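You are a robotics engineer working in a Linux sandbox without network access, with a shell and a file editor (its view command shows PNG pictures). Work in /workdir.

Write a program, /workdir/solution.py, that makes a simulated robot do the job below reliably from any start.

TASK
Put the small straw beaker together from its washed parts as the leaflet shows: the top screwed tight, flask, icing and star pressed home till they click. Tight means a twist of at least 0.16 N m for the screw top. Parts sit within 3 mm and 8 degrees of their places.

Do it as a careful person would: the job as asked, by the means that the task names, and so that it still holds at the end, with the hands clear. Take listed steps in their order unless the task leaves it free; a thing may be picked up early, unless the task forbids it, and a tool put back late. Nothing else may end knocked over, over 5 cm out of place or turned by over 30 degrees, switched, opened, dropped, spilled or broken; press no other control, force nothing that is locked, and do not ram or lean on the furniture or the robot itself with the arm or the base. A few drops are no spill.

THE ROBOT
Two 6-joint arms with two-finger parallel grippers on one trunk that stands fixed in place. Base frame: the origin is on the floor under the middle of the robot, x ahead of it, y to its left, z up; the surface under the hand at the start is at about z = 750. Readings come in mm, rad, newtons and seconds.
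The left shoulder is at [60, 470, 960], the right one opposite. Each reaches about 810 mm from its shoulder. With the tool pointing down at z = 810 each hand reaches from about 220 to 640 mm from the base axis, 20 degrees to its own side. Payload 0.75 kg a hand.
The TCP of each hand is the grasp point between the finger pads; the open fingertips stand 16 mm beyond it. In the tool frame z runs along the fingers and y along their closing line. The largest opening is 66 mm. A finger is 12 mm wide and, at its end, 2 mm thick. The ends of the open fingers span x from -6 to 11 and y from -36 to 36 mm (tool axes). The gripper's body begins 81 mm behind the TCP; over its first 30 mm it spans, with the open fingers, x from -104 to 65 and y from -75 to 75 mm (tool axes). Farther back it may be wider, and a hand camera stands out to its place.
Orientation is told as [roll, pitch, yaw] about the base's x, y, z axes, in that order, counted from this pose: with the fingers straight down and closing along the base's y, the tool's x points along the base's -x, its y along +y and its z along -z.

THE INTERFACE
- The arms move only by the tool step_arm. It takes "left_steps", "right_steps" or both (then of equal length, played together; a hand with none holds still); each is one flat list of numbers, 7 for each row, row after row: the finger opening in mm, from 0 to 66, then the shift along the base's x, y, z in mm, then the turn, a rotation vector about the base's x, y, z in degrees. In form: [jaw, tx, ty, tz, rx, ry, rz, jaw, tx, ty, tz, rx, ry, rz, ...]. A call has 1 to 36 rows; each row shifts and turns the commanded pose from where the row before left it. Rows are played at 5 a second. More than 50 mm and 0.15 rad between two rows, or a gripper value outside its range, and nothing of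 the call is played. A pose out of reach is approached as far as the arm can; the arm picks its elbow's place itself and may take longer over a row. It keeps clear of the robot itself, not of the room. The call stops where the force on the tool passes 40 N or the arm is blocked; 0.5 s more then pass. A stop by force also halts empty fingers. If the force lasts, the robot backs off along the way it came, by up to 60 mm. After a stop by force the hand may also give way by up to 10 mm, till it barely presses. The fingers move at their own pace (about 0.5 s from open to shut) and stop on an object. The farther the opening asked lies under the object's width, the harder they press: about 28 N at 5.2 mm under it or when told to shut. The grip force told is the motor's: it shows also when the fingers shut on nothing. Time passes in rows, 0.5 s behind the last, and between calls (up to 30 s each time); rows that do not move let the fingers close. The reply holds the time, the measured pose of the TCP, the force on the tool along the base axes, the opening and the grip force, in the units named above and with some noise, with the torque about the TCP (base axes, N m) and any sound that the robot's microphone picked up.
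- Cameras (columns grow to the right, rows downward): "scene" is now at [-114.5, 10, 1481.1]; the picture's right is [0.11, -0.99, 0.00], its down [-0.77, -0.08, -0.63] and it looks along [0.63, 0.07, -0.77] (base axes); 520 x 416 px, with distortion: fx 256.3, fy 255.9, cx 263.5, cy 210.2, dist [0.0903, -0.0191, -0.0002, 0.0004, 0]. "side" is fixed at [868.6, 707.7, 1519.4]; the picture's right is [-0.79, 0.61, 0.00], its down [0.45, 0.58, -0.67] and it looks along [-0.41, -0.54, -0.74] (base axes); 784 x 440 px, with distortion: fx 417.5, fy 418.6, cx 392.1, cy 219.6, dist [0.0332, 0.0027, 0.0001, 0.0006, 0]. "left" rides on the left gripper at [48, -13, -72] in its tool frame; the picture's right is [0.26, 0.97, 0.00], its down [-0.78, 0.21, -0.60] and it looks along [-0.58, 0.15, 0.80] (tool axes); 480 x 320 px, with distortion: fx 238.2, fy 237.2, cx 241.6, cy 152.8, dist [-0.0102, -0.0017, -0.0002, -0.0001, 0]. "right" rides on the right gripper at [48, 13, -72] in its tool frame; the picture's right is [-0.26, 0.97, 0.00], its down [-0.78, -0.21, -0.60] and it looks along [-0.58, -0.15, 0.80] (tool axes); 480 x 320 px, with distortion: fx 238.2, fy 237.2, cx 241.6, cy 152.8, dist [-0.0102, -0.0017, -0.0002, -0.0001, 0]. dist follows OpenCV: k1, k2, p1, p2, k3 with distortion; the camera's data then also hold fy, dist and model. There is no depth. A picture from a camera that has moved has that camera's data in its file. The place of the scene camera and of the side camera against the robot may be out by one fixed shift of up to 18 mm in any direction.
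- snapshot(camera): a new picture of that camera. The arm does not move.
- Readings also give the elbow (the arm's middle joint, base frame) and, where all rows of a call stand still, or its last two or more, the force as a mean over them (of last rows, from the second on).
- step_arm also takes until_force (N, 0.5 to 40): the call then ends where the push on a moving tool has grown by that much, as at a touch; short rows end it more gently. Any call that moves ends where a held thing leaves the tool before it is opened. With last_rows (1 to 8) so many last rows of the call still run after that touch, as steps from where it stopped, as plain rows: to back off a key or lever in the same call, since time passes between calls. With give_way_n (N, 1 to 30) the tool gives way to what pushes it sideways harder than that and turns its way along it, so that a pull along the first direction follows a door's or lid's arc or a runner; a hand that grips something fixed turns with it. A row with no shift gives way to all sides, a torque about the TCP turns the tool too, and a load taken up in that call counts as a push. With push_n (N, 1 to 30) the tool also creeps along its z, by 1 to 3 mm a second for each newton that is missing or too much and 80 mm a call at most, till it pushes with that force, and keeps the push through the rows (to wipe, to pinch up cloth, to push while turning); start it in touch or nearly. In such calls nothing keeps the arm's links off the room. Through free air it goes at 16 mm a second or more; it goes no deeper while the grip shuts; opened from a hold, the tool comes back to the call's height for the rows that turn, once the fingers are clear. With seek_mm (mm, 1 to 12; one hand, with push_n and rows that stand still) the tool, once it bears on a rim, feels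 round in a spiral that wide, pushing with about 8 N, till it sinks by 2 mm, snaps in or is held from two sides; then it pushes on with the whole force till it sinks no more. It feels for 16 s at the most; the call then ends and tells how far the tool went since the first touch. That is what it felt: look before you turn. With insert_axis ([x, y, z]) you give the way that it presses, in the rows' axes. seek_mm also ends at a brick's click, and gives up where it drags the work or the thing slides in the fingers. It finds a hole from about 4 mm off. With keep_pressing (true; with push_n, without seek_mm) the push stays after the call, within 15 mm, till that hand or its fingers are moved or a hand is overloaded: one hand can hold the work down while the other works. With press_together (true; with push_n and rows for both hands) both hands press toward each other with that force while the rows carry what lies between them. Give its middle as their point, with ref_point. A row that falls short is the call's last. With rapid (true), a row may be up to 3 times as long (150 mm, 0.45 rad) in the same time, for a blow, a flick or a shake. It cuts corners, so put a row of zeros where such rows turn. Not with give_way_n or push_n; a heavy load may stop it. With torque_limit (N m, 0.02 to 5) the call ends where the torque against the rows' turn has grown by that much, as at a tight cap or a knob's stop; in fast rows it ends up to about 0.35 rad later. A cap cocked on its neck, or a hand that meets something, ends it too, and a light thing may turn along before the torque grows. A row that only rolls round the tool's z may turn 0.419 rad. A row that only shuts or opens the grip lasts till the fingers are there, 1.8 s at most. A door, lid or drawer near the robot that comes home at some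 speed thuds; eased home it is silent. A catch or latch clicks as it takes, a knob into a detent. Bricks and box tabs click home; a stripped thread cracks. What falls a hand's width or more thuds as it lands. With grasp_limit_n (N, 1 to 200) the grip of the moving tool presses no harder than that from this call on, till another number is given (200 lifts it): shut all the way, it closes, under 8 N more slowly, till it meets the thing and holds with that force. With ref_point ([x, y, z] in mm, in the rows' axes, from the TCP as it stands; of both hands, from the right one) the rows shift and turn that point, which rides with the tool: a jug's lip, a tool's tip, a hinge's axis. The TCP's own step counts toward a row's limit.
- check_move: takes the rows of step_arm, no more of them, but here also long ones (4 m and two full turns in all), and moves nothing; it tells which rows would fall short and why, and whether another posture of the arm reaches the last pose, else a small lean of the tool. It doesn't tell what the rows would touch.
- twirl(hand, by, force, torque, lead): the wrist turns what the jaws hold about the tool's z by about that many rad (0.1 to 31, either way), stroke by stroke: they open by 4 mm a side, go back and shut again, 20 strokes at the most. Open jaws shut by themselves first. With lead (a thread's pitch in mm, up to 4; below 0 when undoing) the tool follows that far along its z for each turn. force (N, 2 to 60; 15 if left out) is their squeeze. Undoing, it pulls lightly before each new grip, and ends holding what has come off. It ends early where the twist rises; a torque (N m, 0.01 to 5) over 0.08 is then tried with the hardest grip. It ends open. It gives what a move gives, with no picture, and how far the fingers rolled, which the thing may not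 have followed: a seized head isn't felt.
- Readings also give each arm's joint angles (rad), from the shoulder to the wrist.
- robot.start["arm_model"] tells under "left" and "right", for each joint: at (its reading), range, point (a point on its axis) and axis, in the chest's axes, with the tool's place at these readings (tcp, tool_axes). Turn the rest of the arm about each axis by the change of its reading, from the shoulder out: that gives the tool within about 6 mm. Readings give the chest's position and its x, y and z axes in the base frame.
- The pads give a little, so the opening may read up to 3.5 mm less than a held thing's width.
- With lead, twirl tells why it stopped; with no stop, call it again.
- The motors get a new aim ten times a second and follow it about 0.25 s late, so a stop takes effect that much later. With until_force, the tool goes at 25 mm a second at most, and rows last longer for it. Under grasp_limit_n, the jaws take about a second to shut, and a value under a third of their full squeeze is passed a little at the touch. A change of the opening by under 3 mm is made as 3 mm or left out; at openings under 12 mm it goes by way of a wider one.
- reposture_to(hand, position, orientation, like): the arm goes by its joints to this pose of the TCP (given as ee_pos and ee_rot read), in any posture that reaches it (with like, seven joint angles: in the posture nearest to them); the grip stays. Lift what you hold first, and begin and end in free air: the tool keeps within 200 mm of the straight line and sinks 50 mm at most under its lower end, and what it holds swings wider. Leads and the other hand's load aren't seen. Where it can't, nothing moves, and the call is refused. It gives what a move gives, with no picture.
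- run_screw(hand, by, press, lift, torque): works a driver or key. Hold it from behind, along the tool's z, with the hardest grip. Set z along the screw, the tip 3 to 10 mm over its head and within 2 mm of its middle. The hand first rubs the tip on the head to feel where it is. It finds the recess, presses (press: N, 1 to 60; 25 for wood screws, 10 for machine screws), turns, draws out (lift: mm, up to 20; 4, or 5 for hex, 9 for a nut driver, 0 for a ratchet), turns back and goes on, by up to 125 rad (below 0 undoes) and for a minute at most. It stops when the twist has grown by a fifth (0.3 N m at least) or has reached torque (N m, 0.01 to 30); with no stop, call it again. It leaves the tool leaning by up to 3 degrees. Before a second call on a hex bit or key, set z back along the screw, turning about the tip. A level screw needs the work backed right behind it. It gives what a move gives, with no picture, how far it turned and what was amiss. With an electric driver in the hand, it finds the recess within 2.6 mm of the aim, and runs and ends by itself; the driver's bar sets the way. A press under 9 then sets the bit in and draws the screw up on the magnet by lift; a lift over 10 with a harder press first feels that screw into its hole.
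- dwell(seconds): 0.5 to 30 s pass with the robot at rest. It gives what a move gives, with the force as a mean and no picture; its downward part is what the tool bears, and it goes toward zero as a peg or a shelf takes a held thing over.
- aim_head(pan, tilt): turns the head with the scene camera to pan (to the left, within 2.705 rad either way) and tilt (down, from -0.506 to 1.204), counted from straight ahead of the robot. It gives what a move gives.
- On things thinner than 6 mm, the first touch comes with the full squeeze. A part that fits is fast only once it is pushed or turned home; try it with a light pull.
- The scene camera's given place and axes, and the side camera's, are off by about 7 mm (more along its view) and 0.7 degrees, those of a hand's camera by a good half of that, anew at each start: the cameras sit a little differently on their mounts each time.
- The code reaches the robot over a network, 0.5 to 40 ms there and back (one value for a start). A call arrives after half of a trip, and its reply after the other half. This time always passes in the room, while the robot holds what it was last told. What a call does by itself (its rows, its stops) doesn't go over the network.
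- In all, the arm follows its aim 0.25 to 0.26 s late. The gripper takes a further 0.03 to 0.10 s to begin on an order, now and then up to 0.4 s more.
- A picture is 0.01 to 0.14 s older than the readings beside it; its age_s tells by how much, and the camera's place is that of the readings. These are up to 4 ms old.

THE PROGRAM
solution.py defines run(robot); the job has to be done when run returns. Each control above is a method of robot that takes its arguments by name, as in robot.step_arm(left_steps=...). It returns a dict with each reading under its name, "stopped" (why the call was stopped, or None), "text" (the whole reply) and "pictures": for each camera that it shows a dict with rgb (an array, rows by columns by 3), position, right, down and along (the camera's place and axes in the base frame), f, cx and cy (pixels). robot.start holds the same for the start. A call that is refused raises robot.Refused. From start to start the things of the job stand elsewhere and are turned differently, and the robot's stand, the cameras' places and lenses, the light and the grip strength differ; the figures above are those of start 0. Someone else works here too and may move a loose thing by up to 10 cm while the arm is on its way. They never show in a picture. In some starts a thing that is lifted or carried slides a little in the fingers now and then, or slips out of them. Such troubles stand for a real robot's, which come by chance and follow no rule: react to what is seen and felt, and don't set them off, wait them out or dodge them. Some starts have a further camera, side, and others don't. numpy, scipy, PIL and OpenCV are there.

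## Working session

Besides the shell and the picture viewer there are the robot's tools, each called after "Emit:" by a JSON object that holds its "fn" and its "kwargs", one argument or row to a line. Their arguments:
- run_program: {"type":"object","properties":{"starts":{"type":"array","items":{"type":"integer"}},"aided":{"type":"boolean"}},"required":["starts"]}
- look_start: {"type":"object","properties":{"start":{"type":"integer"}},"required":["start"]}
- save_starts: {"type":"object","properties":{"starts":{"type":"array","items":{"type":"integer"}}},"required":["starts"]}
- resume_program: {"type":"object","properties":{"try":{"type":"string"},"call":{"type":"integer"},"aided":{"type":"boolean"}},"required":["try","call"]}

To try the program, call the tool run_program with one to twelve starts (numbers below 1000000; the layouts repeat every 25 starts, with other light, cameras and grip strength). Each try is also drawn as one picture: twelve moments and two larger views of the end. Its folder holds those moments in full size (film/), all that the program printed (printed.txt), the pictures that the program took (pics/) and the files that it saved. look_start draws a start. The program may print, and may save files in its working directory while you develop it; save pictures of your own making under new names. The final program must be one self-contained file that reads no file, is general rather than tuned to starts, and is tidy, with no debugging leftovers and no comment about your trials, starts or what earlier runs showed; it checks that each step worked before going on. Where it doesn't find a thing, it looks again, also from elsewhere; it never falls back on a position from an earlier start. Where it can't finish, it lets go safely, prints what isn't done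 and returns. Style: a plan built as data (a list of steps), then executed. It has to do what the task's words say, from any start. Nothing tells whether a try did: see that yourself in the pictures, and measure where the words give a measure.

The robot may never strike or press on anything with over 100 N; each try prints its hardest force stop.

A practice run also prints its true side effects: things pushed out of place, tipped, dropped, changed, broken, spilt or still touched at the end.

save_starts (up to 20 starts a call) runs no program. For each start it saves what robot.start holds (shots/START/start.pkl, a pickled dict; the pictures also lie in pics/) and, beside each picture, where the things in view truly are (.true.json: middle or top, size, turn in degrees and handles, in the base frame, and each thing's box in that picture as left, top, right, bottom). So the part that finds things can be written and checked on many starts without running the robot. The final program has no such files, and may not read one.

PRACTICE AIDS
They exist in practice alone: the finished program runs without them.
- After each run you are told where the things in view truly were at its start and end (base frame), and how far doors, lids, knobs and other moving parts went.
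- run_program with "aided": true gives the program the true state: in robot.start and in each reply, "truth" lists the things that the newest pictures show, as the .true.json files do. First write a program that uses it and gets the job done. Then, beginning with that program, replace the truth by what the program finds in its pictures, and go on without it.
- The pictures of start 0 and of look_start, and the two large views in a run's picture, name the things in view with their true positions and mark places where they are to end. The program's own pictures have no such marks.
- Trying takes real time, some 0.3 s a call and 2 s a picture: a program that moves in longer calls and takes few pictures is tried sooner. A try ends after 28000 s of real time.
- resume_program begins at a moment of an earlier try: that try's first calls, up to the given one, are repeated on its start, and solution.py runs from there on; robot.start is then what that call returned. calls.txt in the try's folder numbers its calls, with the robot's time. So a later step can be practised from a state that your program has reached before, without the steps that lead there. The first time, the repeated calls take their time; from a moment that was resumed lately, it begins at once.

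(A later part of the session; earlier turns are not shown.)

```bash
cd /workdir; cat src/e_motion.py src/f_grasp.py
```

```text
# ---------------------------------------------------------------- moving the arms

JOINT_STIFFNESS = np.array([60, 350, 300, 15, 55, 15]) * 1000.0
JOINT_PLAY = np.array([7, 20, 12, 4, 2, 8]) / 1000.0
LINK_RADIUS = 45.0
PLATFORM_EDGE, PLATFORM_TOP = 186.0, 837.0


class Setback(Exception):
    """Something did not go as planned; the step is taken again from a fresh look."""


class Slip(Setback):
    """What the fingers held has left them."""


def strain(joints):
    """How awkward a posture is: next to a limit, stretched out, or with the wrist nearly straight."""
    if joints is None:
        return np.inf
    slack = np.minimum(joints - JOINT_LOW, JOINT_HIGH - joints)
    slack[1], slack[2], slack[4] = min(slack[1], joints[1] + 0.9), min(slack[2], joints[2] - 0.4), min(slack[4], joints[4] - 0.1)
    if slack.min() < 0.1:
        return np.inf
    return 0.03 * (slack ** -2.0).sum() + 0.15 * joints[3] ** 2 + 0.03 * joints[5] ** 2


def finger_distance(points, opening):
    """About how far points in the tool's frame are from the fingers."""
    x, y, z = points.T
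    back, side = FINGER_TIP - z, np.abs(y) - opening / 2
    beyond = np.array([np.maximum(-back, back - 98),
                       np.maximum(-side, np.maximum(0.92 * (side - 1.8 - 0.44 * back), side - 28)),
                       np.maximum(np.maximum(0.94 * (-2.5 - 0.36 * back - x), 0.97 * (x - 9 - 0.24 * back)), np.abs(x) - 29)])
    return np.linalg.norm(np.maximum(beyond, 0), axis=0) + np.minimum(beyond.max(0), 0)


def box_distance(points):
    beyond = np.abs(points[:, None] - HAND_BOXES.mean(1)) - np.diff(HAND_BOXES, axis=1)[:, 0] / 2
    return np.sqrt((np.maximum(beyond, 0) ** 2).sum(2).min(1))


def link_distance(points, start, end):
    along = np.clip((points - start) @ (end - start) / ((end - start) @ (end - start)), 0, 1)
    return np.linalg.norm(points - start - along[:, None] * (end - start), axis=1) - LINK_RADIUS


def hand_corners(opening):
    tips = [(x, y * (opening / 2 + 1.8), FINGER_TIP) for x in (-2.5, 9) for y in (-1, 1)]
    knuckles = [(x, y * (opening / 2 + 28), -44) for x in (-29, 29) for y in (-1, 1)]
    return np.vstack([tips, knuckles, HAND_PIECES[0].mesh.vertices])


def headroom(points):
    """How high the lowest of the points is over the table or the robot's platform."""
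    over_platform = np.maximum(points[:, 2] - PLATFORM_TOP, points[:, 0] - PLATFORM_EDGE)
    return min(points[:, 2].min() - TABLE, over_platform.min())


class Room:
    """Points of everything that an arm has to keep clear of."""
    CELL, FAR = 24.0, 40.0

    def __init__(self, clouds):
        self.points = np.vstack([*clouds, (0, 0, -1000)])
        cells, self.cell_of = np.unique(np.round(self.points / self.CELL), axis=0, return_inverse=True)
        self.cells, self.tree = cells * self.CELL, cKDTree(self.points)

    def gap(self, arm, joints, opening, load=None):
        """The least distance of the hand, the forearm and a load in the tool's frame from the points."""
        tool, elbow, wrist = arm.links(joints)

        def distance(points):
            local = apply(inverse(tool), points)
            bulky = np.minimum(box_distance(local), link_distance(points, elbow, wrist))
            return np.minimum(finger_distance(local, opening), bulky - 6)

        rough = distance(self.cells)
        near = self.points[(rough < min(rough.min() + self.CELL, self.FAR) + self.CELL)[self.cell_of.ravel()]]
        gap = min(distance(near).min(initial=self.FAR), headroom(apply(tool, hand_corners(opening))))
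        if load is not None:
            carried = apply(tool, load)
            gap = min(gap, headroom(carried), self.tree.query(carried, distance_upper_bound=self.FAR)[0].min())
        return gap

    def hides(self, eye, point, spare):
        """Whether something stands between the eye and the last stretch before the point."""
        ray = point + np.arange(spare, np.linalg.norm(eye - point), 6)[:, None] * unit(eye - point)
        return self.tree.query(ray, distance_upper_bound=10)[0].min(initial=10) < 10 or headroom(ray) < 25


class Arm:
    """One arm: its calibration, what it was last told, and what it holds."""

    def __init__(self, rig, hand):
        self.rig, self.hand = rig, hand
        self.calibration = Calibration(hand)
        self.aim, self.slack, self.jaw = self.joints, np.zeros(6), OPEN
        self.held = self.hold = None
        self.steadying = False

    @property
    def posture(self):
        reading, hand = self.rig.reading, self.hand
        rotation = Rotation.from_euler("xyz", reading[f"{hand}_ee_rot"]).as_matrix() @ TOOL_DOWN
        return Posture(frame(reading[f"{hand}_ee_pos"], rotation), np.delete(reading[f"{hand}_joint angles"], 2),
                       reading[f"{hand}_width"])

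    @property
    def joints(self):
        posture = self.posture
        exact = joints_for(self.hand, posture.pose)
        return exact if exact is not None and np.abs(exact - posture.joints).max() < 0.03 else posture.joints

    @property
    def pose(self):
        return self.calibration.tool(self.posture)

    @property
    def force(self):
        return np.array(self.rig.reading[f"{self.hand}_ft_force"])

    @property
    def held_pose(self):
        return self.pose @ self.held.pose

    @property
    def load(self):
        return None if self.held is None else apply(self.held.pose, self.held.part.sparse)

    def links(self, joints):
        tool, elbow, wrist = forward(self.hand, joints + self.calibration.zeros())
        base = self.calibration.base()
        return base @ tool, apply(base, elbow), apply(base, wrist)

    def solve(self, pose):
        joints = joints_for(self.hand, inverse(self.calibration.base()) @ pose)
        return None if joints is None else joints - self.calibration.zeros()

    def cloud(self, joints=None):
        """Points of the hand, its load and the forearm, as the other arm has to respect them."""
        tool, elbow, wrist = self.links(self.joints if joints is None else joints)
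        pieces = [HAND_PIECES[side].sparse + side * self.posture.width / 2 * Y for side in (-1, 0, 1)]
        pieces += [] if self.held is None else [self.load]
        girth = LINK_RADIUS * np.vstack([np.eye(3), -np.eye(3)])
        return np.vstack([apply(tool, np.vstack(pieces)), *(np.linspace(elbow, wrist, 12) + out for out in girth)])

    def follow(self, postures, pace=40.0, rest=0, **options):
        """Moves by the joints through the postures, at most pace mm a row."""
        poses = [forward(self.hand, self.aim)[0]]
        for start, end in zip([self.aim, *postures], postures):
            probes = [forward(self.hand, joints)[0] for joints in np.linspace(start, end, 9)]
            need = max(max(np.linalg.norm(b[:3, 3] - a[:3, 3]) / pace,
                           np.linalg.norm(rotvec_of(b[:3, :3] @ a[:3, :3].T)) / 0.14) for a, b in zip(probes, probes[1:]))
            count = int(max(8 * need, np.abs(end - start).max() / 0.16)) + 1
            poses += [forward(self.hand, joints)[0] for joints in np.linspace(start, end, count + 1)[1:]]
            self.aim, self.slack = end, np.clip(self.slack + end - start, -JOINT_PLAY / 2, JOINT_PLAY / 2)
        poses += poses[-1:] * rest
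        rows = [[self.jaw, *(b - a)[:3, 3], *rotvec_of(b[:3, :3] @ a[:3, :3].T) / DEG] for a, b in zip(poses, poses[1:])]
        for first in range(0, len(rows), 36):
            steps = {f"{self.hand}_steps": np.ravel(rows[first:first + 36]).tolist()}
            reply = self.rig.call("step_arm", **steps, **options)
            if reply["stopped"]:
                self.aim = self.joints
                raise (Slip if "left the tool" in reply["stopped"] else Setback)(f"the {self.hand} arm {reply['stopped']}")

    def set_jaw(self, opening, squeeze=200):
        self.jaw = float(opening)
        self.follow([], rest=3, grasp_limit_n=squeeze)

    def nudge(self, point, shift, twist=np.zeros(3), push=np.zeros(3)):
        """Shifts the aim, turns it about a point of the tool and adds a push there, taking up the joints' play."""
        aim = self.links(self.aim)[0]
        rotation = turn(twist) @ aim[:3, :3]
        joints = self.solve(frame(apply(aim, point) + shift - rotation @ point, rotation))
        if joints is None or np.abs(joints - self.aim).max() > 0.6:
            raise Setback(f"the {self.hand} arm is at the end of its reach")
        levers = [apply(self.links(self.aim + 1e-4 * joint)[0], point) - apply(aim, point) for joint in np.eye(6)]
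        change = joints - self.aim + 1e4 * np.dot(levers, push) / JOINT_STIFFNESS
        play = (np.sign(change) * JOINT_PLAY / 2 - self.slack) * np.minimum(np.abs(change) / 0.002, 1)
        self.follow([self.aim + change + play], pace=20)

    def miss(self, goal, point, way):
        """How far the point still has to go along the way, how far it is off that line, and the turn to make."""
        pose = self.pose
        miss = apply(goal, point) - apply(pose, point)
        twist = rotvec_of(goal[:3, :3] @ pose[:3, :3].T)
        return miss @ way, miss - (miss @ way) * way, twist * (np.linalg.norm(twist) > 0.7 * DEG)

    def glide(self, goal, way, point=np.zeros(3), within=1.5, pace=20.0, feel=7.0):
        """Steers a point of the tool along a line to the goal; gives the distance left if it met something."""
        free = -self.force @ way + 8
        for _ in range(45):
            ahead, aside, twist = self.miss(goal, point, way)
            off = np.linalg.norm(aside)
            note(f"   glide ahead {ahead:.1f} off {np.round(aside, 1)} twist {np.linalg.norm(twist) / DEG:.1f} push {-self.force @ way:.1f}")  #dbg
            if ahead < 0.7 and off < within:
                break
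            step = 0 if ahead < 0.7 or off > within + 0.25 * ahead else np.clip(0.7 * (ahead - 1), 1.0, pace)
            self.nudge(point, 0.7 * aside + step * way, 0.5 * twist)
            left, push = self.miss(goal, point, way)[0], -self.force @ way
            if push > free + feel:
                self.nudge(point, -0.5 * step * way)
                note(f"   met at {left:.1f} push {push:.1f} free {free:.1f}")  #dbg
                return max(left, 0.1)
            if ahead - left > max(0.7 * step, 0.8):
                free = min(push, free + 1)
        return 0.0

    def press(self, goal, point, force, done):
        """Pushes a point of the tool straight down, ever harder, till done() or the force is reached."""
        start, added = self.force[2], 0
        while added < 2 * force and self.force[2] - start < force and self.force[2] < 32 and not done():
            _, aside, twist = self.miss(goal, point, -Z)
            self.nudge(point, 0.5 * aside, 0.4 * twist, -3 * Z)
            added += 3
            note(f"   press {added} left {self.miss(goal, point, -Z)[0]:.1f} off {np.round(aside, 1)} force {self.force}")  #dbg
        self.nudge(point, np.zeros(3), push=np.clip(self.force[2] - start, 0, added) * Z)

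    def raised(self, joints, height):
        """A posture with the tool higher, and nearer to the shoulder if need be."""
        pose = self.links(joints)[0]
        inward = unit((SHOULDER[self.hand] - pose[:3, 3]) * [1, 1, 0])
        for pull in (0, 0.3, 0.7):
            higher = self.solve(shifted(pose, height * (Z + pull * inward)))
            if strain(higher) < np.inf and np.abs(higher - joints).max() < 1.2:
                return higher
        return joints - height / 500 * np.eye(6)[1]

    def route(self, goal, room):
        """Postures that lead to the goal clear of the room, and well above the table between the ends."""
        ends, load, opening = [self.joints, goal], self.load, self.posture.width
        extent = hand_corners(opening) if load is None else np.vstack([hand_corners(opening), load])
        tools = [self.links(joints)[0] for joints in ends]
        gaps = np.array([room.gap(self, joints, opening, load) for joints in ends])
        heights = np.array([headroom(apply(tool, extent)) for tool in tools])

        def clear(start, end):
            count = int(np.abs(end - start) @ [30, 30, 25, 10, 12, 6]) + 2
            for share in np.random.default_rng(0).permutation(np.linspace(0, 1, count)):
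                joints = start + share * (end - start)
                tool = self.links(joints)[0]
                away = np.array([(tool - near)[:3, 3] for near in tools])
                floor = min(100, *(heights - 6 + 0.5 * np.linalg.norm(away[:, :2], axis=1)))
                margin = min(22, *(gaps - 3 + 0.12 * np.linalg.norm(away, axis=1)))
                if headroom(apply(tool, extent)) < floor or room.gap(self, joints, opening, load) < margin:
                    return False
            return True

        random = np.random.default_rng(0)
        for attempt in range(250):
            scale = min(attempt / 60, 1.5)
            stops = [self.raised(joints, random.uniform(20, 70 + 150 * scale))
                     + scale * random.normal(size=6) * [0.1, 0.05, 0.1, 0, 0, 0] for joints in ends]
            if attempt > 20 and attempt % 2:
                stops.insert(1, np.mean(stops, 0) + scale * random.normal(size=6) * [0.2, 0.2, 0.3, 0, 0.2, 0.5])
            path = [ends[0], *([[], stops[:1], stops[1:]][attempt] if attempt < 3 else stops), goal]
            if all(strain(stop) < np.inf for stop in path[1:-1]) and all(map(clear, path, path[1:])):
                return path[1:]
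        return None


class Rig:
    """The robot, its latest readings and what it has heard."""

    def __init__(self, robot):
        self.robot, self.reading, self.clicks = robot, robot.start, 0
        self.arms = {hand: Arm(self, hand) for hand in HANDS}
        for hand, arm in self.arms.items():
            view = self.view(hand, robot.start)
            arm.calibration.told_mount = inverse(arm.posture.pose) @ view.told
            calibrate_mount(view)

    def call(self, control, **arguments):
        try:
            self.reading = getattr(self.robot, control)(**arguments)
        except self.robot.Refused as refusal:
            for arm in self.arms.values():
                arm.aim = arm.joints
            raise Setback(f"{control} was refused: {refusal}") from refusal
        self.clicks += any(sound in self.reading["text"] for sound in ("click", "snap"))
        log_reply(self.reading, self, arguments)  #dbg
        return self.reading

    def view(self, hand, reply=None):
        reply = reply or self.robot.snapshot(camera=hand)
        log_view(self, hand, reply)  #dbg
        return View(hand, reply["pictures"][hand], {name: arm.posture for name, arm in self.arms.items()},
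                    {name: arm.calibration for name, arm in self.arms.items()})


# ---------------------------------------------------------------- choosing grasps and viewpoints


@dataclass
class Hold:
    """A way to hold a part: its pose in the tool's frame."""
    grip: Grip
    pose: np.ndarray
    cost: float


@dataclass
class Move:
    """A grasp, and the pose that the part is to be set down in."""
    cost: float
    arm: Arm
    hold: Hold
    opening: float
    place: np.ndarray


def holds_of(grips):
    for (rank, grip), lean in itertools.product(enumerate(grips), range(-170, 181, 10)):
        for spin in grip.spins:
            rotation = tool_rotation(spin * DEG, lean * DEG)
            contact = [grip.aside, 0, grip.height] + grip.closing * rotation[:, 1]
            tool = frame(contact - rotation @ grip.pad, rotation)
            yield Hold(grip, inverse(tool), rank + (lean / 40) ** 2 + (lean < 0) * 0.5)


def way_in(tool):
    """The direction in which a hand comes to its grasp: along its own axis, but steeper if that leans little."""
    return unit(tool[:3, 2] * [1, 1, 1.6])


def backed_off(tool, distance):
    return shifted(tool, -distance * way_in(tool))


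def best_opening(arm, joints, width, room, extras=(8, 14, 24)):
    """The opening round a part of that width that leaves the most room, and that room."""
    openings = sorted({min(OPEN, width + extra) for extra in extras}, reverse=True)
    gaps = [room.gap(arm, joints, opening) for opening in openings]
    best = int(np.argmax(np.round(gaps)))
    return openings[best], gaps[best]


def best_place(arm, part, hold, places, rise, room, margin=0.8):
    """The cost and the pose of the place that suits the hold best, coming down from rise above it."""
    options = []
    for cost, place in places:
        tool = place @ inverse(hold.pose)
        low, high = arm.solve(tool), arm.solve(shifted(tool, (rise + 15) * Z))
        if max(strain(low), strain(high)) < np.inf and np.abs(high - low).max() < 1.0:
            options.append((cost + max(strain(low), strain(high)), place, low, high))
    load = apply(hold.pose, part.sparse)
    for cost, place, low, high in sorted(options, key=lambda option: option[0]):
        opening = hold.grip.width + (0 if hold.grip.closing else 4)
        if (min(room.gap(arm, joints, opening) for joints in (low, (low + high) / 2)) > margin
                and room.gap(arm, high, opening, load) > 6):
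            return cost, place
    return np.inf, None


def best_grasp(arms, body, grips, others, placing=lambda arm, hold: (0, None)):
    """The best way to take hold of the body, counting in what placing it will cost; None if there is none."""
    options = []
    for hold in holds_of(grips):
        tool = body.pose @ inverse(hold.pose)
        if tool[2, 2] < -0.1 and abs(tool[2, 1]) < 0.55:
            for arm in arms:
                joints = arm.solve(tool)
                options.append((hold.cost + strain(joints) + 12 * tool[2, 1] ** 2, arm, hold, tool, joints))
    own = apply(body.pose, body.part.cloud)
    room, alone, whole = Room(others), Room([own]), Room([*others, own])
    best, placed = Move(np.inf, None, None, 0, None), {}
    for cost, arm, hold, tool, joints in sorted(options, key=lambda option: option[0]):
        if cost >= best.cost:
            break
        kind = (arm.hand, hold.cost, id(hold.grip), id(hold) if body.part.symmetry else 0)
        if kind in placed and cost + placed[kind] >= best.cost:
            continue
        if strain(arm.solve(backed_off(tool, 60))) == np.inf or alone.gap(arm, joints, hold.grip.width + 5) < 0:
            continue
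        opening, gap = best_opening(arm, joints, hold.grip.width, whole)
        above = [arm.solve(backed_off(tool, distance)) for distance in (12, 30, 60)]
        gap = min(gap, room.gap(arm, joints, hold.grip.width) + 1, *(whole.gap(arm, each, opening) for each in above))
        if gap < 1 or cost + 4 / gap >= best.cost:
            continue
        placed[kind], place = placing(arm, hold)
        if cost + 4 / gap + placed[kind] < best.cost:
            best = Move(cost + 4 / gap + placed[kind], arm, hold, opening, place)
    return best if best.arm else None


def best_move(arms, body, places, rise, others):
    """The best way to take the body to one of the places, given as (cost, pose), or None."""
    room = Room(others)
    return best_grasp(arms, body, body.part.grips, others,
                      lambda arm, hold: best_place(arm, body.part, hold, places, rise, room))


def vantages(arm, point, room, elevation):
    """For each heading the best posture from which the arm's camera sees the point: (cost, heading, joints)."""
    camera, found = arm.calibration.mount()[:3, 3], []
    for yaw in np.arange(-180, 180, 15) * DEG:
        options = []
        for ray, slope, distance in itertools.product((18, 28, 38), (-8, 0, 10, 20), (180, 220, 270, 330)):
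            rotation = tool_rotation(yaw, (90 - elevation - slope - ray) * DEG)
            eye = point - distance * rotation @ [-np.sin(ray * DEG), 0, np.cos(ray * DEG)]
            joints = arm.solve(frame(eye - rotation @ (camera * [1, 0, 1]), rotation))
            options.append((strain(joints) + distance / 50 + (slope / 14) ** 2 + (ray == 18), joints, eye))
        for cost, joints, eye in sorted(options, key=lambda option: option[0]):
            if cost < np.inf and room.gap(arm, joints, OPEN) > 24 and not room.hides(eye, point, 48):
                found.append((cost, yaw, joints))
                break
    return found


def two_vantages(arm, point, room, elevation):
    """Two postures that see the point from different sides, the nearer one first."""
    pairs = [(a[0] + b[0] + 3 / (np.sin(a[1] - b[1]) ** 2 + 0.01), a[2], b[2])
             for a, b in itertools.combinations_with_replacement(vantages(arm, point, room, elevation), 2)]
    if not pairs:
        raise Setback(f"the {arm.hand} camera finds no place to look from")
    return sorted(min(pairs, key=lambda pair: pair[0])[1:], key=lambda joints: np.abs(joints - arm.joints).sum())
```

```bash
cd /workdir; cat src/g_job.py
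```

```text
# ---------------------------------------------------------------- the job

SURVEY = {  # x, y, z of the hand, and the heading and lean of its fingers in degrees
    "left": [(360, 140, 980, -60, 30), (240, 220, 1020, -20, 0), (470, 220, 980, 40, 30), (510, 300, 1020, 60, 0),
             (510, 540, 1020, -60, 0), (240, 620, 1020, -20, 0)],
    "right": [(280, -60, 1020, 80, 0), (440, -140, 1020, -40, 0), (480, -140, 980, 40, 30), (510, -300, 1020, 60, 0),
              (240, -460, 980, 80, 30), (300, -360, 990, -10, 15)]}
PARKED = {hand: joints_for(hand, frame((270, 440 * SIDE[hand], 1020), tool_rotation(-0.3 * SIDE[hand], 0.2))) for hand in HANDS}
STANDING = (6, 6, 0.6, 0.4 * DEG, 0.4 * DEG, 4 * DEG)
HOVER = 16.0
TWIRL_HEIGHT = 28.0
STEADYING = [Grip(height, 52, 12, 40) for height in (88, 94)]


@dataclass
class Step:
    """A part goes down onto another one: gate is its height over that one where they meet, seat where it ends."""
    part: str
    onto: str = None
    gate: float = 0.0
    seat: float = 0.0
    finish: str = None
    in_line: bool = False
    slides: float = 0.0


class Job:
    def __init__(self, robot):
        self.rig = Rig(robot)
        self.arms = list(self.rig.arms.values())
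        self.things, self.built = {}, []

    # ---- getting about

    def other(self, arm):
        return self.rig.arms[OTHER[arm.hand]]

    def clouds(self, *without):
        return [apply(body.pose, body.part.cloud) for name, body in self.things.items() if name not in without]

    def make_way(self, arm, *goals):
        """Parks the other arm if it is near any of the arm's goals."""
        other = self.other(arm)
        room = Room([other.cloud()])
        if other.held is None and not other.steadying and min(room.gap(arm, goal, OPEN, arm.load) for goal in goals) < 18:
            self.travel(other, PARKED[other.hand])

    def travel(self, arm, goal):
        if strain(goal) == np.inf:
            raise Setback(f"the {arm.hand} arm cannot reach there")
        self.make_way(arm, goal)
        other = self.other(arm)
        path = arm.route(goal, Room([*self.clouds(), other.cloud()]))
        if path is None and other.held is None and not other.steadying and goal is not PARKED[arm.hand]:
            self.travel(other, PARKED[other.hand])
            path = arm.route(goal, Room([*self.clouds(), other.cloud()]))
        if path is None:
            raise Setback(f"the {arm.hand} arm finds no free way")
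        arm.follow(path, pace=40 if arm.held is None else 30, rest=2)

    # ---- looking

    def survey(self):
        """Looks over the whole table, finds the things and calibrates the arms on them."""
        views = []
        for arm in self.arms:
            for x, y, z, yaw, lean in SURVEY[arm.hand]:
                self.travel(arm, arm.solve(frame((x, y, z), tool_rotation(yaw * DEG, lean * DEG))))
                views.append(self.rig.view(arm.hand))
        self.things = stub_survey(self, views)

    def measure(self, views, bodies):
        matches = refine(views, bodies, [*self.things.values(), *(arm.held for arm in self.arms if arm.held)])
        sketch(self, views, matches, bodies)  #dbg
        return {body.part.name: support(matches, body) for body in bodies}

    # ---- one step

    def places(self, step):
        """The poses that the step's part may end in, with their costs, and how high it has to come in."""
        if step.onto is None:
            return [(cost, frame(spot, turn(yaw * DEG * Z))) for cost, spot in self.building_spots()[:3]
                    for yaw in range(0, 360, 20)], 40
        onto = self.things[step.onto].pose
        seat = apply(onto, step.gate * Z) + (step.seat + step.slides - step.gate) * Z
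        peak = max(apply(self.things[name].pose, PARTS[name].mesh.vertices)[:, 2].max() for name in self.built)
        if step.part == "collar":
            yaws = [(abs(off) / 8, (line + off) * DEG) for line in (0, 180) for off in (0, -15, 15, -30, 30)]
        elif step.in_line:
            yaws = [(0, heading(self.things["collar"].pose[:, 0]) + flip) for flip in (0, np.pi)]
        else:
            yaws = [(0, yaw * DEG) for yaw in range(0, 360, 10)]
        return [(cost, frame(seat, turn(yaw * Z))) for cost, yaw in yaws], peak - seat[2] + HOVER

    def building_spots(self):
        """Free spots on the table that both hands reach, best first, as (cost, point)."""
        spots = np.array([(x, y, TABLE) for x in range(300, 460, 10) for y in range(-160, 220, 10)])
        gaps = cKDTree(np.vstack(self.clouds("boot"))[:, :2]).query(spots[:, :2])[0]
        reaches = np.sort([np.linalg.norm((spots - SHOULDER[hand])[:, :2], axis=1) for hand in HANDS], axis=0)
        costs = (np.maximum(100 - gaps, 0) / 18) ** 2 + (np.maximum(reaches[1] - 530, 0) / 45) ** 2
        return [(costs[k], spots[k]) for k in np.argsort(costs) if gaps[k] > 46 and reaches[0, k] < 550]

    def close_on(self, arm, tool, move):
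        """Goes the last stretch to a grasp and shuts the fingers."""
        grip, way = move.hold.grip, way_in(tool)
        arm.jaw = move.opening
        arm.glide(backed_off(tool, grip.depth + 14), way, grip.pad, within=0.9)
        if arm.glide(tool, way, grip.pad, within=1.2, pace=6) > 3:
            raise Setback("the fingers met something on their way")
        arm.set_jaw(0, grip.squeeze)
        note(f" shut {arm.posture.width} force {self.rig.reading[arm.hand + '_gripper_force']} at {arm.miss(tool, grip.pad, way)[:2]}")  #dbg
        if abs(arm.posture.width - grip.width) > 6:
            raise Setback("the fingers missed")

    def look_at_beaker(self, views, *more):
        """Measures the beaker's parts anew, with whatever the hands hold."""
        names = [*self.built, *more]
        for name in names:
            self.things[name] = self.things[name].anew(STANDING if name != "straw" else LOOSE)
        for arm in self.arms:
            arm.held = arm.held and arm.held.anew(HELD)
        return self.measure(views, [*(arm.held for arm in self.arms if arm.held), *(self.things[name] for name in names)])

    def pick(self, name, places, rise):
        """Takes the part up in a hold that suits one of the places; gives the move."""
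        for _ in range(4):
            body = self.things[name]
            move = best_move(self.arms, body, places, rise, self.clouds(name))
            if move is None:
                raise Setback(f"no hand can take the {name} to its place")
            arm, grip = move.arm, move.hold.grip
            tool = body.pose @ inverse(move.hold.pose)
            note(f"pick {name} {arm.hand} cost {move.cost:.1f} open {move.opening} tool z {tool[:3, 2].round(2)} q {np.degrees(arm.solve(tool)).round()}")  #dbg
            self.make_way(arm, arm.solve(tool))
            arm.jaw = OPEN
            self.travel(arm, arm.solve(backed_off(tool, 60)))
            seen = self.things[name] = body.anew(LOOSE)
            if self.measure([self.rig.view(arm.hand)], [seen])[name] > 0.55:
                break
            raise Setback(f"the {name} is not where it was")
        self.close_on(arm, steadied(seen, body.pose) @ inverse(move.hold.pose), move)
        arm.held = Body(seen.part, inverse(arm.pose) @ steadied(seen, body.pose), HELD, arm.hand)
        arm.hold = move.hold
        del self.things[name]
        if name == "seal":
            self.ease_off(arm)
        lift = 56 if name == "straw" else 14
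        arm.glide(shifted(arm.pose, lift * Z), Z, grip.pad, within=4, pace=10, feel=15)
        arm.follow([arm.raised(arm.aim, 30)], pace=15, rest=1)
        view = self.rig.view(arm.hand)
        squashes = [0.5] if name == "seal" else [0, 0.08, 0.16, 0.24] if seen.part.soft else [0]
        guesses = [Body(seen.part, arm.held.pose, HELD, arm.hand, squash) for squash in squashes]
        scores = [support(refine([view], [guess], []), guess) for guess in guesses]
        arm.held = guesses[np.argmax(scores)]
        if self.measure([view], [arm.held])[name] < 0.4:
            raise Setback(f"the {name} is not seen in the fingers")
        return move

    def ease_off(self, arm):
        """Lifts the seal slowly off its peg. Once free it folds, and the fingers follow it over the peg's edge."""
        start, pad = arm.pose, arm.hold.grip.pad
        for _ in range(30):
            try:
                arm.nudge(pad, 0.5 * arm.miss(start, pad, Z)[1] + 1.2 * Z)
            except Slip:
                pass
            note(f"   ease {arm.miss(start, pad, Z)[:2]} w {arm.posture.width}")  #dbg
            if arm.posture.width < 27:
                break
        arm.set_jaw(0, 20)
        if not 14 < arm.posture.width < 25:
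            raise Setback("the seal did not come off its peg")
        arm.held = Body(arm.held.part, inverse(arm.pose) @ shifted(start, 4.5 * Z) @ arm.held.pose, HELD, arm.hand)

    def square_up(self, arm, seat):
        """Shuts the fingers round the seal and the flange under it, one way and across, to centre the one on the other."""
        heads = sorted(np.arange(0, 360, 15) * DEG, key=lambda yaw: sum(
            strain(arm.solve(frame(seat[:3, 3], tool_rotation(yaw + across)))) for across in (0, np.pi / 2)))
        for yaw in (heads[0], heads[0] + np.pi / 2):
            rotation = tool_rotation(yaw)
            tool = frame(seat[:3, 3] - rotation @ [FINGER_MIDDLE, 0, FINGER_TIP - 3], rotation)
            arm.jaw = 54
            self.travel(arm, arm.solve(shifted(tool, 24 * Z)))
            arm.glide(shifted(tool, 12 * Z), -Z, within=1.5)
            arm.glide(tool, -Z, within=1.2, pace=5)
            arm.set_jaw(0, 6)
            peek(self, OTHER[arm.hand], 'sq'); note(f"square {arm.posture.width} {DBG['truth']['seal']}")  #dbg
            arm.set_jaw(54)
            arm.glide(shifted(tool, 20 * Z), Z, within=4, pace=10)

    def line_up(self, arm, step):
        """Measures the held part and the beaker together, from two sides with the free hand's camera."""
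        watcher, onto = self.other(arm), self.things[step.onto]
        point = apply(onto.pose, step.gate * Z) + 8 * Z
        lowered = arm.cloud() - (arm.held_pose[2, 3] - onto.pose[2, 3] - step.seat - step.slides) * Z
        views = []
        watcher.jaw = OPEN
        for joints in two_vantages(watcher, point, Room([*self.clouds(), arm.cloud(), lowered]), 26):
            self.travel(watcher, joints)
            views.append(self.rig.view(watcher.hand))
            views[-1].spread *= [7, 7, 7, 3, 3, 3]
        views.append(self.rig.view(arm.hand))
        seen = self.look_at_beaker(views)
        if seen[step.part] < 0.4 or seen[step.onto] < 0.3:
            raise Setback(f"the {step.part} and the {step.onto} are not seen where they should be")

    def choose_place(self, arm, step):
        places, rise = self.places(step)
        hold = Hold(arm.hold.grip, arm.held.pose, 0)
        place = best_place(arm, arm.held.part, hold, places, rise, Room(self.clouds()), -2)[1]
        if place is None:
            raise Setback(f"the {step.part} sits too badly in the fingers")
        return place, rise

    def insert(self, arm, step):
        """Brings the held part over the beaker and lowers it to its seat."""
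        place, rise = self.choose_place(arm, step)
        self.travel(arm, arm.solve(shifted(place, (rise + 14) * Z) @ inverse(arm.held.pose)))
        arm.glide(shifted(place, rise * Z) @ inverse(arm.held.pose), -Z, arm.held.pose[:3, 3], within=2)
        for attempt in range(5):
            self.line_up(arm, step)
            places, rise = self.places(step)
            place = min((pose for _, pose in places), key=lambda pose: angle_between(pose[:3, 0], place[:3, 0]))
            if not step.in_line:
                place = frame(place[:3, 3], swing(arm.held_pose[:3, 2], Z) @ arm.held_pose[:3, :3])
            foot, travel = arm.held.pose[:3, 3], step.gate - step.seat - step.slides
            seated = place @ inverse(arm.held.pose)
            arm.glide(shifted(seated, (travel + 3) * Z), -Z, foot, within=0.4, pace=10)
            left = arm.glide(shifted(seated, max(travel - 4, 0) * Z), -Z, foot, within=1.5 if travel else 0.6, pace=2, feel=5)
            if left == 0 and travel:
                arm.glide(shifted(seated, -1 * Z), -Z, foot, within=3, pace=10, feel=6)
            left = arm.miss(seated, foot, -Z)[0]
            note(f" {step.part} attempt {attempt}: {left:.1f} of {travel:.1f} left; {arm.miss(seated, foot, -Z)[1].round(1)}")  #dbg
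            peek(self, self.other(arm).hand, 'in')  #dbg
            if left < max(travel - 2.5, 2):
                return seated
            arm.glide(shifted(seated, (rise + 10) * Z), Z, foot, within=3, pace=8, feel=20)
            arm.glide(shifted(seated, rise * Z), -Z, foot, within=2)
        raise Setback(f"the {step.part} does not go onto the {step.onto}")

    def let_go(self, arm, slides=0.0):
        """Opens the fingers where the part is and backs away from it."""
        body = Body(arm.held.part, shifted(arm.held_pose, -slides * Z))
        self.things[body.part.name], arm.held = body, None
        opening = best_opening(arm, arm.joints, arm.hold.grip.width, Room(self.clouds()), (5, 8, 14, 24))[0]
        arm.set_jaw(opening)
        self.back_away(arm)

    def back_away(self, arm):
        tool, pad = arm.pose, np.array([FINGER_MIDDLE, 0, FINGER_TIP])
        arm.glide(backed_off(tool, 22), -way_in(tool), pad, within=4, pace=8, feel=20)
        arm.follow([arm.solve(backed_off(tool, 60))], pace=15, rest=1)

    def carry_out(self, step):
        arm = self.pick(step.part, *self.places(step)).arm
        if step.onto is None:
            place, rise = self.choose_place(arm, step)
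            tool = place @ inverse(arm.held.pose)
            self.travel(arm, arm.solve(shifted(tool, rise * Z)))
            arm.glide(tool, -Z, arm.held.pose[:3, 3], within=3, pace=12)
        else:
            seated = self.insert(arm, step)
            if step.finish == "click":
                clicks = self.rig.clicks
                arm.press(seated, arm.held.pose[:3, 3], 28, lambda: self.rig.clicks > clicks)
        self.let_go(arm, step.slides)
        body = self.things[step.part] = self.things[step.part].anew(LOOSE)
        views = [self.rig.view(arm.hand)] + ([self.rig.view(OTHER[arm.hand])] if step.onto else [])
        self.measure(views, [body])
        if step.finish == "square":
            self.square_up(arm, shifted(self.things[step.onto].pose, step.seat * Z))
        if step.finish == "screw":
            self.screw(step)
        self.built.append(step.part)

    def screw(self, step):
        """One hand steadies the flask while the other, upright over the top, twirls it tight."""
        top, flask = self.things[step.part], self.things["flask"]
        options = []
        for turner in self.arms:
            tools = [frame(apply(top.pose, TWIRL_HEIGHT * Z), tool_rotation(yaw * DEG)) for yaw in range(0, 360, 10)]
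            tool = min(tools, key=lambda tool: strain(turner.solve(tool)))
            if strain(turner.solve(shifted(tool, 50 * Z))) < np.inf:
                sweep = [turner.cloud(turner.solve(tool) + roll * np.eye(6)[5]) for roll in np.linspace(-3, 3, 9)]
                move = best_grasp([self.other(turner)], flask, STEADYING, [*self.clouds("flask"), *sweep])
                if move:
                    options.append((move.cost + strain(turner.solve(tool)), turner, tool, move))
        if not options:
            raise Setback("the hands cannot get at the top and the flask together")
        _, turner, tool, move = min(options, key=lambda option: option[0])
        holder = move.arm
        note(f"screw {turner.hand} holder cost {move.cost:.1f} z {(flask.pose @ inverse(move.hold.pose))[:3, 2].round(2)} open {move.opening}")  #dbg
        turner.jaw = holder.jaw = OPEN
        self.travel(holder, holder.solve(backed_off(flask.pose @ inverse(move.hold.pose), 70)))
        holder.steadying = True
        self.travel(turner, turner.solve(shifted(tool, 50 * Z)))
        self.look_at_beaker([self.rig.view(arm.hand) for arm in self.arms], step.part)
        self.close_on(holder, steadied(self.things["flask"], flask.pose) @ inverse(move.hold.pose), move)
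        self.look_at_beaker([self.rig.view(arm.hand) for arm in self.arms], step.part)
        tool = frame(apply(self.things[step.part].pose, TWIRL_HEIGHT * Z), tool[:3, :3])
        turner.glide(shifted(tool, 20 * Z), -Z, within=0.8)
        turner.glide(tool, -Z, within=0.8, pace=6)
        for _ in range(4):
            reply = self.rig.call("twirl", hand=turner.hand, by=6.0, force=20, torque=0.3, lead=3)
            note(f"twirled {reply['stopped']} w {turner.posture.width} {turner.miss(tool, np.zeros(3), -Z)} F {turner.force} {holder.force}")  #dbg
            peek(self, turner.hand, 'tw'); note(str(DBG['truth']['top']) + str(DBG['truth']['flask']))  #dbg
            if reply["stopped"] or "twist" in reply["text"]:
                break
        turner.aim = turner.joints
        turner.set_jaw(OPEN)
        self.back_away(turner)
        holder.set_jaw(OPEN)
        holder.steadying = False
        self.back_away(holder)


def steadied(body, before):
    """The body's pose; a round one is spun back about its axis to how it was taken to lie before."""
    pose = body.pose
    if body.part.symmetry:
        return pose
    return frame(pose[:3, 3], swing(before[:3, 2], pose[:3, 2]) @ before[:3, :3])


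PLAN = [
    Step("boot"),
    Step("flask", "boot", gate=35.3, seat=5, finish="click"),
    Step("band", "flask", gate=108, seat=30.3, slides=70),
    Step("collar", "flask", gate=133, seat=109.5),
    Step("sieve", "flask", gate=134, seat=38.8),
    Step("seal", "sieve", gate=101, seat=97.6, slides=3.4, finish="square"),
    Step("top", "sieve", gate=102.5, seat=82, finish="screw"),
    Step("straw", "top", gate=39, seat=-67.5),
    Step("loop", "top", gate=39, seat=27.4, in_line=True),
    Step("icing", "straw", gate=125, seat=99, finish="click"),
    Step("star", "straw", gate=139, seat=120, finish="click", in_line=True),
]


def run(robot):
    job = Job(robot)
    job.survey()
    for step in PLAN:
        job.carry_out(step)
```

```bash
cd /workdir; cat dev/build.py dev/hooks.py dev/run_dev.py dev/x_seal.py dev/n.sh dev/ed.py dev/core.py dev/truth.py
```

```text
import sys,glob,re
src=''.join(open(f).read() for f in sorted(glob.glob('/workdir/src/*.py')))
if sys.argv[1:2]==['final']:
    src=''.join(l for l in src.splitlines(True) if '#dbg' not in l)
else:
    stop=sys.argv[1] if len(sys.argv)>1 else 'None'; res=repr('/workdir/runs/'+sys.argv[2]) if len(sys.argv)>2 and sys.argv[2]!='-' else 'None'
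    src+=open('/workdir/dev/hooks.py').read()+f'STOP={stop}\nRESUME={res}\n'+open('/workdir/dev/run_dev.py').read()
    if len(sys.argv)>3: src+=open(sys.argv[3]).read()
open('/workdir/solution.py','w').write(src); compile(src,'s','exec'); print(len(src.splitlines()),'lines')
if len(sys.argv)>2 and sys.argv[2]!='-':
    import pickle; print('resume at call',pickle.load(open('/workdir/runs/'+sys.argv[2],'rb')).get('calls'))


# ---------------------------------------------------------------- development hooks
import pickle, time, os, traceback
NAMES=dict(boot='boot',band='band',collar='collar',sieve='sieve',seal='seal',straw='straw',loop='loop',flask='flask',top='screw top',icing='icing',star='star',board='board',leaflet='leaflet')
DBG=dict(t=0,views=[],truth={},n=0,notes=None,calls=0,cpu=time.process_time())
def note(text):
    if DBG['notes'] is None: DBG['notes']=open('notes.txt','w')
    DBG['notes'].write(f"{DBG['t']:.0f} {text}\n"); DBG['notes'].flush()
def take_truth(reply):
    for t in reply.get('truth') or []:
        for n in NAMES:
            if NAMES[n] in t['name']: DBG['truth'][n]=t
def log_reply(reply,rig=None,args={}):
    for h,a in rig.arms.items():
        if h+'_steps' in args:
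            with open('joints.pkl','ab') as f: pickle.dump((h,reply['t'],a.aim,a.posture.pose,a.joints,a.force,reply[h+'_wrist_torque'],len(args[h+'_steps'])//7),f)
    DBG['t']=reply['t']; DBG['calls']+=1; take_truth(reply)
    for line in reply['text'].split('\n'):
        if not line.startswith(('t:','left_','right_','left joints al','right joints al','chest','head ','stops so')) and line.strip(): note('  >> '+line[:300])
def log_view(rig,hand,reply):
    take_truth(reply); DBG['calls']+=reply is not rig.robot.start
    P=dict(reply['pictures'][hand]); P['rgb']=cv2.imencode('.png',P['rgb'])[1]
    with open('views.pkl','ab') as f: pickle.dump((hand,P,{k:v for k,v in rig.reading.items() if k not in('pictures','truth')},dict(DBG['truth'])),f)
    DBG['n']+=1
def home_of(n,t):
    c=np.array(t['centre']); yaw=t['yaw']*DEG; R=turn(yaw*Z)
    if n=='leaflet': return frame([*(c-96.5*R[:,1])[:2],750],R)
    if n=='board': return frame([c[0],c[1],750],R)
    if n=='flask' and t['tilt']>45: R=R@turn(np.pi/2*Y)
    else: R=R@turn(t['tilt']*DEG*X)
    return frame(c-R@PARTS[n].mesh.centre,R)
def stub_survey(job,views):
    B={n:Body(PARTS[n],home_of(n,t),RESTING) for n,t in DBG['truth'].items()}
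    P=[b for n,b in B.items() if n not in('board','leaflet')]; cals=[a.calibration for a in job.arms]
    for R in (20,14,8,4,3,7,4,2):
        if R==7:
            for b in P:
                if support(M,b)<.6: b.x[:]=0
        M=[match(v,b,list(B.values()),R) for v in views for b in P if 0<v.sees(b)[2,3]<600]+[match(v,f,[],3) for v in views for f in v.fingers]
        adjust(M,[*cals,*P,*views],max(R/3,.5))
    note('survey '+' '.join(f"{n} {b.x[:3].round(1)} {support(M,b):.2f}" for n,b in B.items() if b in P))
    return B
def overlay(view,matches,s=2):
    im=cv2.resize((255*np.clip(view.rgb/255,0,1)**.75).astype(np.uint8)[:,:,::-1],None,fx=s,fy=s,interpolation=cv2.INTER_CUBIC)
    for m in matches:
        if m.view is not view or not len(m.points): continue
        px=view.project(apply(view.sees(m.body),m.points)); r=m.misses()
        for p,w,e,o in zip(px,m.weights,r,m.outer):
            c=((0,255,0) if o else (255,255,0)) if abs(e)<1 and w>.25 else (0,0,255)
            cv2.circle(im,tuple(((p+.5)*s*8-4).astype(int)),7,c,-1,cv2.LINE_AA,3)
    return im
def describe(job,b):
    P=job.rig.arms[b.hand].pose@b.pose if b.hand else b.pose; t=DBG['truth'].get(b.part.name)
    return f"{b.part.name} at {P[:3,3].round(1)} tilt {angle_between(P[:3,2],Z)/DEG:.1f} d {b.x[:3].round(1)} {(b.x[3:6]/DEG).round(1)} sq {b.x[6]:.2f}"+(f" true-est {(t['centre']-apply(P,b.part.mesh.centre)).round(1)} tilt {t['tilt']}" if t else '')
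def sketch(job,views,matches,bodies):
    for k,v in enumerate(views): cv2.imwrite(f"m{DBG['n']:03d}_{k}_{bodies[0].part.name}.jpg",overlay(v,matches))
    for b in bodies: note(f"  m{DBG['n']:03d} {support(matches,b):.2f} {describe(job,b)}")
def peek(job,hand,tag):
    v=job.rig.view(hand); cv2.imwrite(f"m{DBG['n']:03d}_{tag}.jpg",overlay(v,[]))
    note('  truth '+'; '.join(f"{n} {t['centre']} {t['tilt']}° {t['foot_top_z']}" for n,t in DBG['truth'].items() if n in job.built[-1:]+[a.held.part.name for a in job.arms if a.held]))
def save_state(job,name):
    S=dict(calls=DBG['calls'],built=list(job.built),things={n:b.pose for n,b in job.things.items()},arms=[(a.calibration.x.copy(),a.calibration.told_mount,a.aim,a.jaw) for a in job.arms],truth=dict(DBG['truth']))
    pickle.dump(S,open(f'state_{name}.pkl','wb')); note(f"== {name} call {DBG['calls']} cpu {time.process_time()-DBG['cpu']:.0f}")
def load_job(robot,path):
    S=pickle.load(open(path,'rb')); job=Job.__new__(Job); rig=job.rig=Rig.__new__(Rig); rig.robot,rig.reading,rig.clicks=robot,robot.start,0
    if 'left_ee_pos' not in rig.reading: rig.reading=robot.dwell(seconds=.5)
    rig.arms={h:Arm(rig,h) for h in HANDS}; job.arms=list(rig.arms.values())
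    for a,(x,m,aim,jaw) in zip(job.arms,S['arms']): a.calibration.x[:]=x; a.calibration.told_mount=m; a.aim=aim; a.jaw=jaw; a.slack=np.zeros(6)
    DBG['calls']=S.get('calls',0); job.built=S['built']; job.things={n:Body(PARTS[n],P) for n,P in S['things'].items()}; DBG['truth']=S['truth']
    return job

def run(robot):
    try:
        if RESUME: job=load_job(robot,RESUME)
        else: job=Job(robot); job.survey()
        for step in PLAN[len(job.built):STOP]:
            save_state(job,step.part); job.carry_out(step)
        save_state(job,'end')
    except Exception:
        note(traceback.format_exc()); print(traceback.format_exc()[-400:])

def run(robot):
  try:
    job=load_job(robot,RESUME); arm=job.arms[1]
    def st(tag):
        peek(job,'right',tag); t=DBG['truth']['seal']; note(f"{tag} w {arm.posture.width} F {job.rig.reading['right_gripper_force']} f {arm.force} tip {apply(arm.pose,pad).round(1)} truth {t['centre']} {t['tilt']} {t['foot_top_z']} board {DBG['truth']['board']['centre']}")
    pad=np.array([7.5,0,17.8]); R=tool_rotation(40*DEG,30*DEG)
    def tool_at(P,r,z): return frame(P[:3,3]+z*Z+r*R[:,1]-R@pad,R)
    job.travel(arm,arm.solve(backed_off(tool_at(job.things['seal'].pose,20,5),50)))
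    for k in range(3):
        arm.set_jaw(40); seen=job.things['seal']=job.things['seal'].anew(LOOSE); job.measure([job.rig.view('right')],[seen]); P=seen.pose.copy(); P[2,3]=772
        r=20.0; arm.jaw=13; T=tool_at(P,r,4.2)
        arm.glide(shifted(T,8*Z),-Z,pad,within=.7); left=arm.glide(shifted(T,-.7*Z),-Z,pad,within=1,pace=2.5,feel=4); st(f'touch {left:.1f}')
        arm.set_jaw(5); st('half')
        arm.nudge(pad,-2*Z); arm.nudge(pad,-1.5*Z); st('down')
        arm.set_jaw(0); st('shut')
        try: arm.glide(shifted(arm.pose,18*Z),Z,pad,within=4,pace=6)
        except Setback: pass
        st('up')
        if DBG['truth']['seal']['centre'][2]>782:
            b=arm.held=Body(PARTS['seal'],inverse(arm.pose)@shifted(P,18*Z),HELD,'right'); job.measure([job.rig.view('right')],[b])
            arm.glide(shifted(P,7*Z)@inverse(b.pose),-Z,pad,within=.6);  arm.glide(shifted(P,2*Z)@inverse(b.pose),-Z,pad,pace=2,feel=4); arm.held=None
        arm.set_jaw(9); arm.glide(shifted(T,12*Z),Z,pad,within=5); arm.glide(backed_off(T,50),-way_in(T),pad,within=5)
  except Exception: note(traceback.format_exc()); st('end')
#!/bin/bash
# usage: n.sh [run-dir-pattern] [from-line] [count]
d=$(ls -d /workdir/runs/${1:-0}* | tail -1); echo $d; grep -v "glide ahead" $d/notes.txt | grep -v '^ ' | sed 's/np.float64//g; s/array//g; s/  */ /g' | cut -c1-200 | tail -n +${2:-1} | head -${3:-60}
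def sub(f,a,b,n=1):
    f='/workdir/'+f; s=open(f).read(); assert a in s,(f,a); open(f,'w').write(s.replace(a,b) if n==0 else s.replace(a,b,n))
import os,glob
os.environ.setdefault('OMP_NUM_THREADS','1'); os.environ.setdefault('OPENBLAS_NUM_THREADS','1')
for _f in sorted(glob.glob('/workdir/src/*.py')): exec(compile(open(_f).read(),_f,'exec'))
import pickle
np.set_printoptions(precision=2,suppress=True,linewidth=170)
def posture_of(o,h): return Posture(frame(o[h+'_ee_pos'],Rotation.from_euler('xyz',o[h+'_ee_rot']).as_matrix()@TOOL_DOWN),np.delete(o[h+'_joint angles'],2),o[h+'_width'])
def views_of(L,cals,first=None):
    V=[];prev=first
    for tag,o in L:
        if 'left_ee_pos' in o: prev=o
        for h,P in o['pictures'].items():
            if h in HANDS:
                v=View(h,P,{k:posture_of(prev,k) for k in HANDS},cals); v.tag=tag; v.raw=P['rgb']; v.truth=o.get('truth'); V.append(v)
    for h in HANDS:
        G=[inverse(v.postures[h].pose)@v.told for v in V if v.hand==h]
        if G: cals[h].told_mount=frame(np.mean(G,0)[:3,3],Rotation.from_matrix(np.mean(G,0)[:3,:3]).as_matrix())
    return V
def draw(view,matches,s=3,crop=None,gamma=.75):
    im=cv2.resize((255*np.clip(view.rgb/255,0,1)**gamma).astype(np.uint8)[:,:,::-1],None,fx=s,fy=s,interpolation=cv2.INTER_CUBIC)
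    for m in matches:
        if m.view is not view or not len(m.points): continue
        px=view.project(apply(view.sees(m.body),m.points)); r=m.misses()
        for p,f,w,e,o in zip(px,m.found,m.weights,r,m.outer):
            c=((0,255,0) if o else (255,255,0)) if abs(e)<1 and w>.15 else (0,0,255)
            cv2.circle(im,tuple(((p+.5)*s*8-4).astype(int)),8,c,-1,cv2.LINE_AA,3)
    if crop is not None:
        x,y,w,h=crop; x=int(np.clip(x-w/2,0,view.width-w)); y=int(np.clip(y-h/2,0,view.height-h)); im=im[y*s:(y+h)*s,x*s:(x+w)*s]
    return im
def load_views(d):
    L=[]
    with open(f'/workdir/runs/{d}/views.pkl','rb') as f:
        while True:
            try: L.append(pickle.load(f))
            except EOFError: return L
def load_state(d,name):
    S=pickle.load(open(f'/workdir/runs/{d}/state_{name}.pkl','rb')); cals={h:Calibration(h) for h in HANDS}
    for h,a in zip(HANDS,S['arms']): cals[h].x[:]=a[0]; cals[h].told_mount=a[1]
    return S,cals
def view_of(rec,cals):
    h,P,o,t=rec; P=dict(P); P['rgb']=cv2.imdecode(P['rgb'],1); v=View(h,P,{k:posture_of(o,k) for k in HANDS},cals); v.truth=t; v.reading=o; return v
def load_all(p):
    L=[]
    with open(p,'rb') as f:
        while True:
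            try: L.append(pickle.load(f))
            except EOFError: return L
from core import *
import json
NAMES=dict(boot='boot',band='band',collar='collar',sieve='sieve',seal='seal',straw='straw',loop='loop',flask='flask',top='screw top',icing='icing',star='star',board='board',leaflet='leaflet')
def start_truth(s):
    D={}
    for f in sorted(glob.glob(f'/workdir/shots/{s%25}/pics/*.true.json')):
        j=json.load(open(f)); j=j if isinstance(j,list) else j.get('things',j)
        for t in j:
            for n in NAMES:
                if NAMES[n] in t['name']: D[n]=t
    return D
if __name__=='__main__':
    for s in range(25):
        D=start_truth(s); b=D['board']; R=turn(b['yaw']*DEG*Z)
        f=lambda n:(R.T@(np.array(D[n]['centre'])-b['centre']))[:2].round(0).astype(int).tolist() if n in D else None
        g=lambda n:'%s %d,%d'%(n[:3],*D[n]['centre'][:2]) if n in D else n+'?'
        print(s,f('seal'),f('loop'),f('straw'),*[g(n) for n in ('board','boot','flask','band','sieve','top','icing','collar','star')],'fy',D['flask']['yaw'],'st',D['star']['tilt'] if 'star' in D else '')
def home_of(n,t):
    c=np.array(t['centre']); yaw=t['yaw']*DEG; R=turn(yaw*Z)
    if n=='leaflet': return frame([*(c-96.5*R[:,1])[:2],750],R)
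    if n=='board': return frame([c[0],c[1],750],R)
    if n=='flask' and t['tilt']>45: R=R@turn(np.pi/2*Y)
    else: R=R@turn(t['tilt']*DEG*X)
    return frame(c-R@PARTS[n].mesh.centre,R)
```

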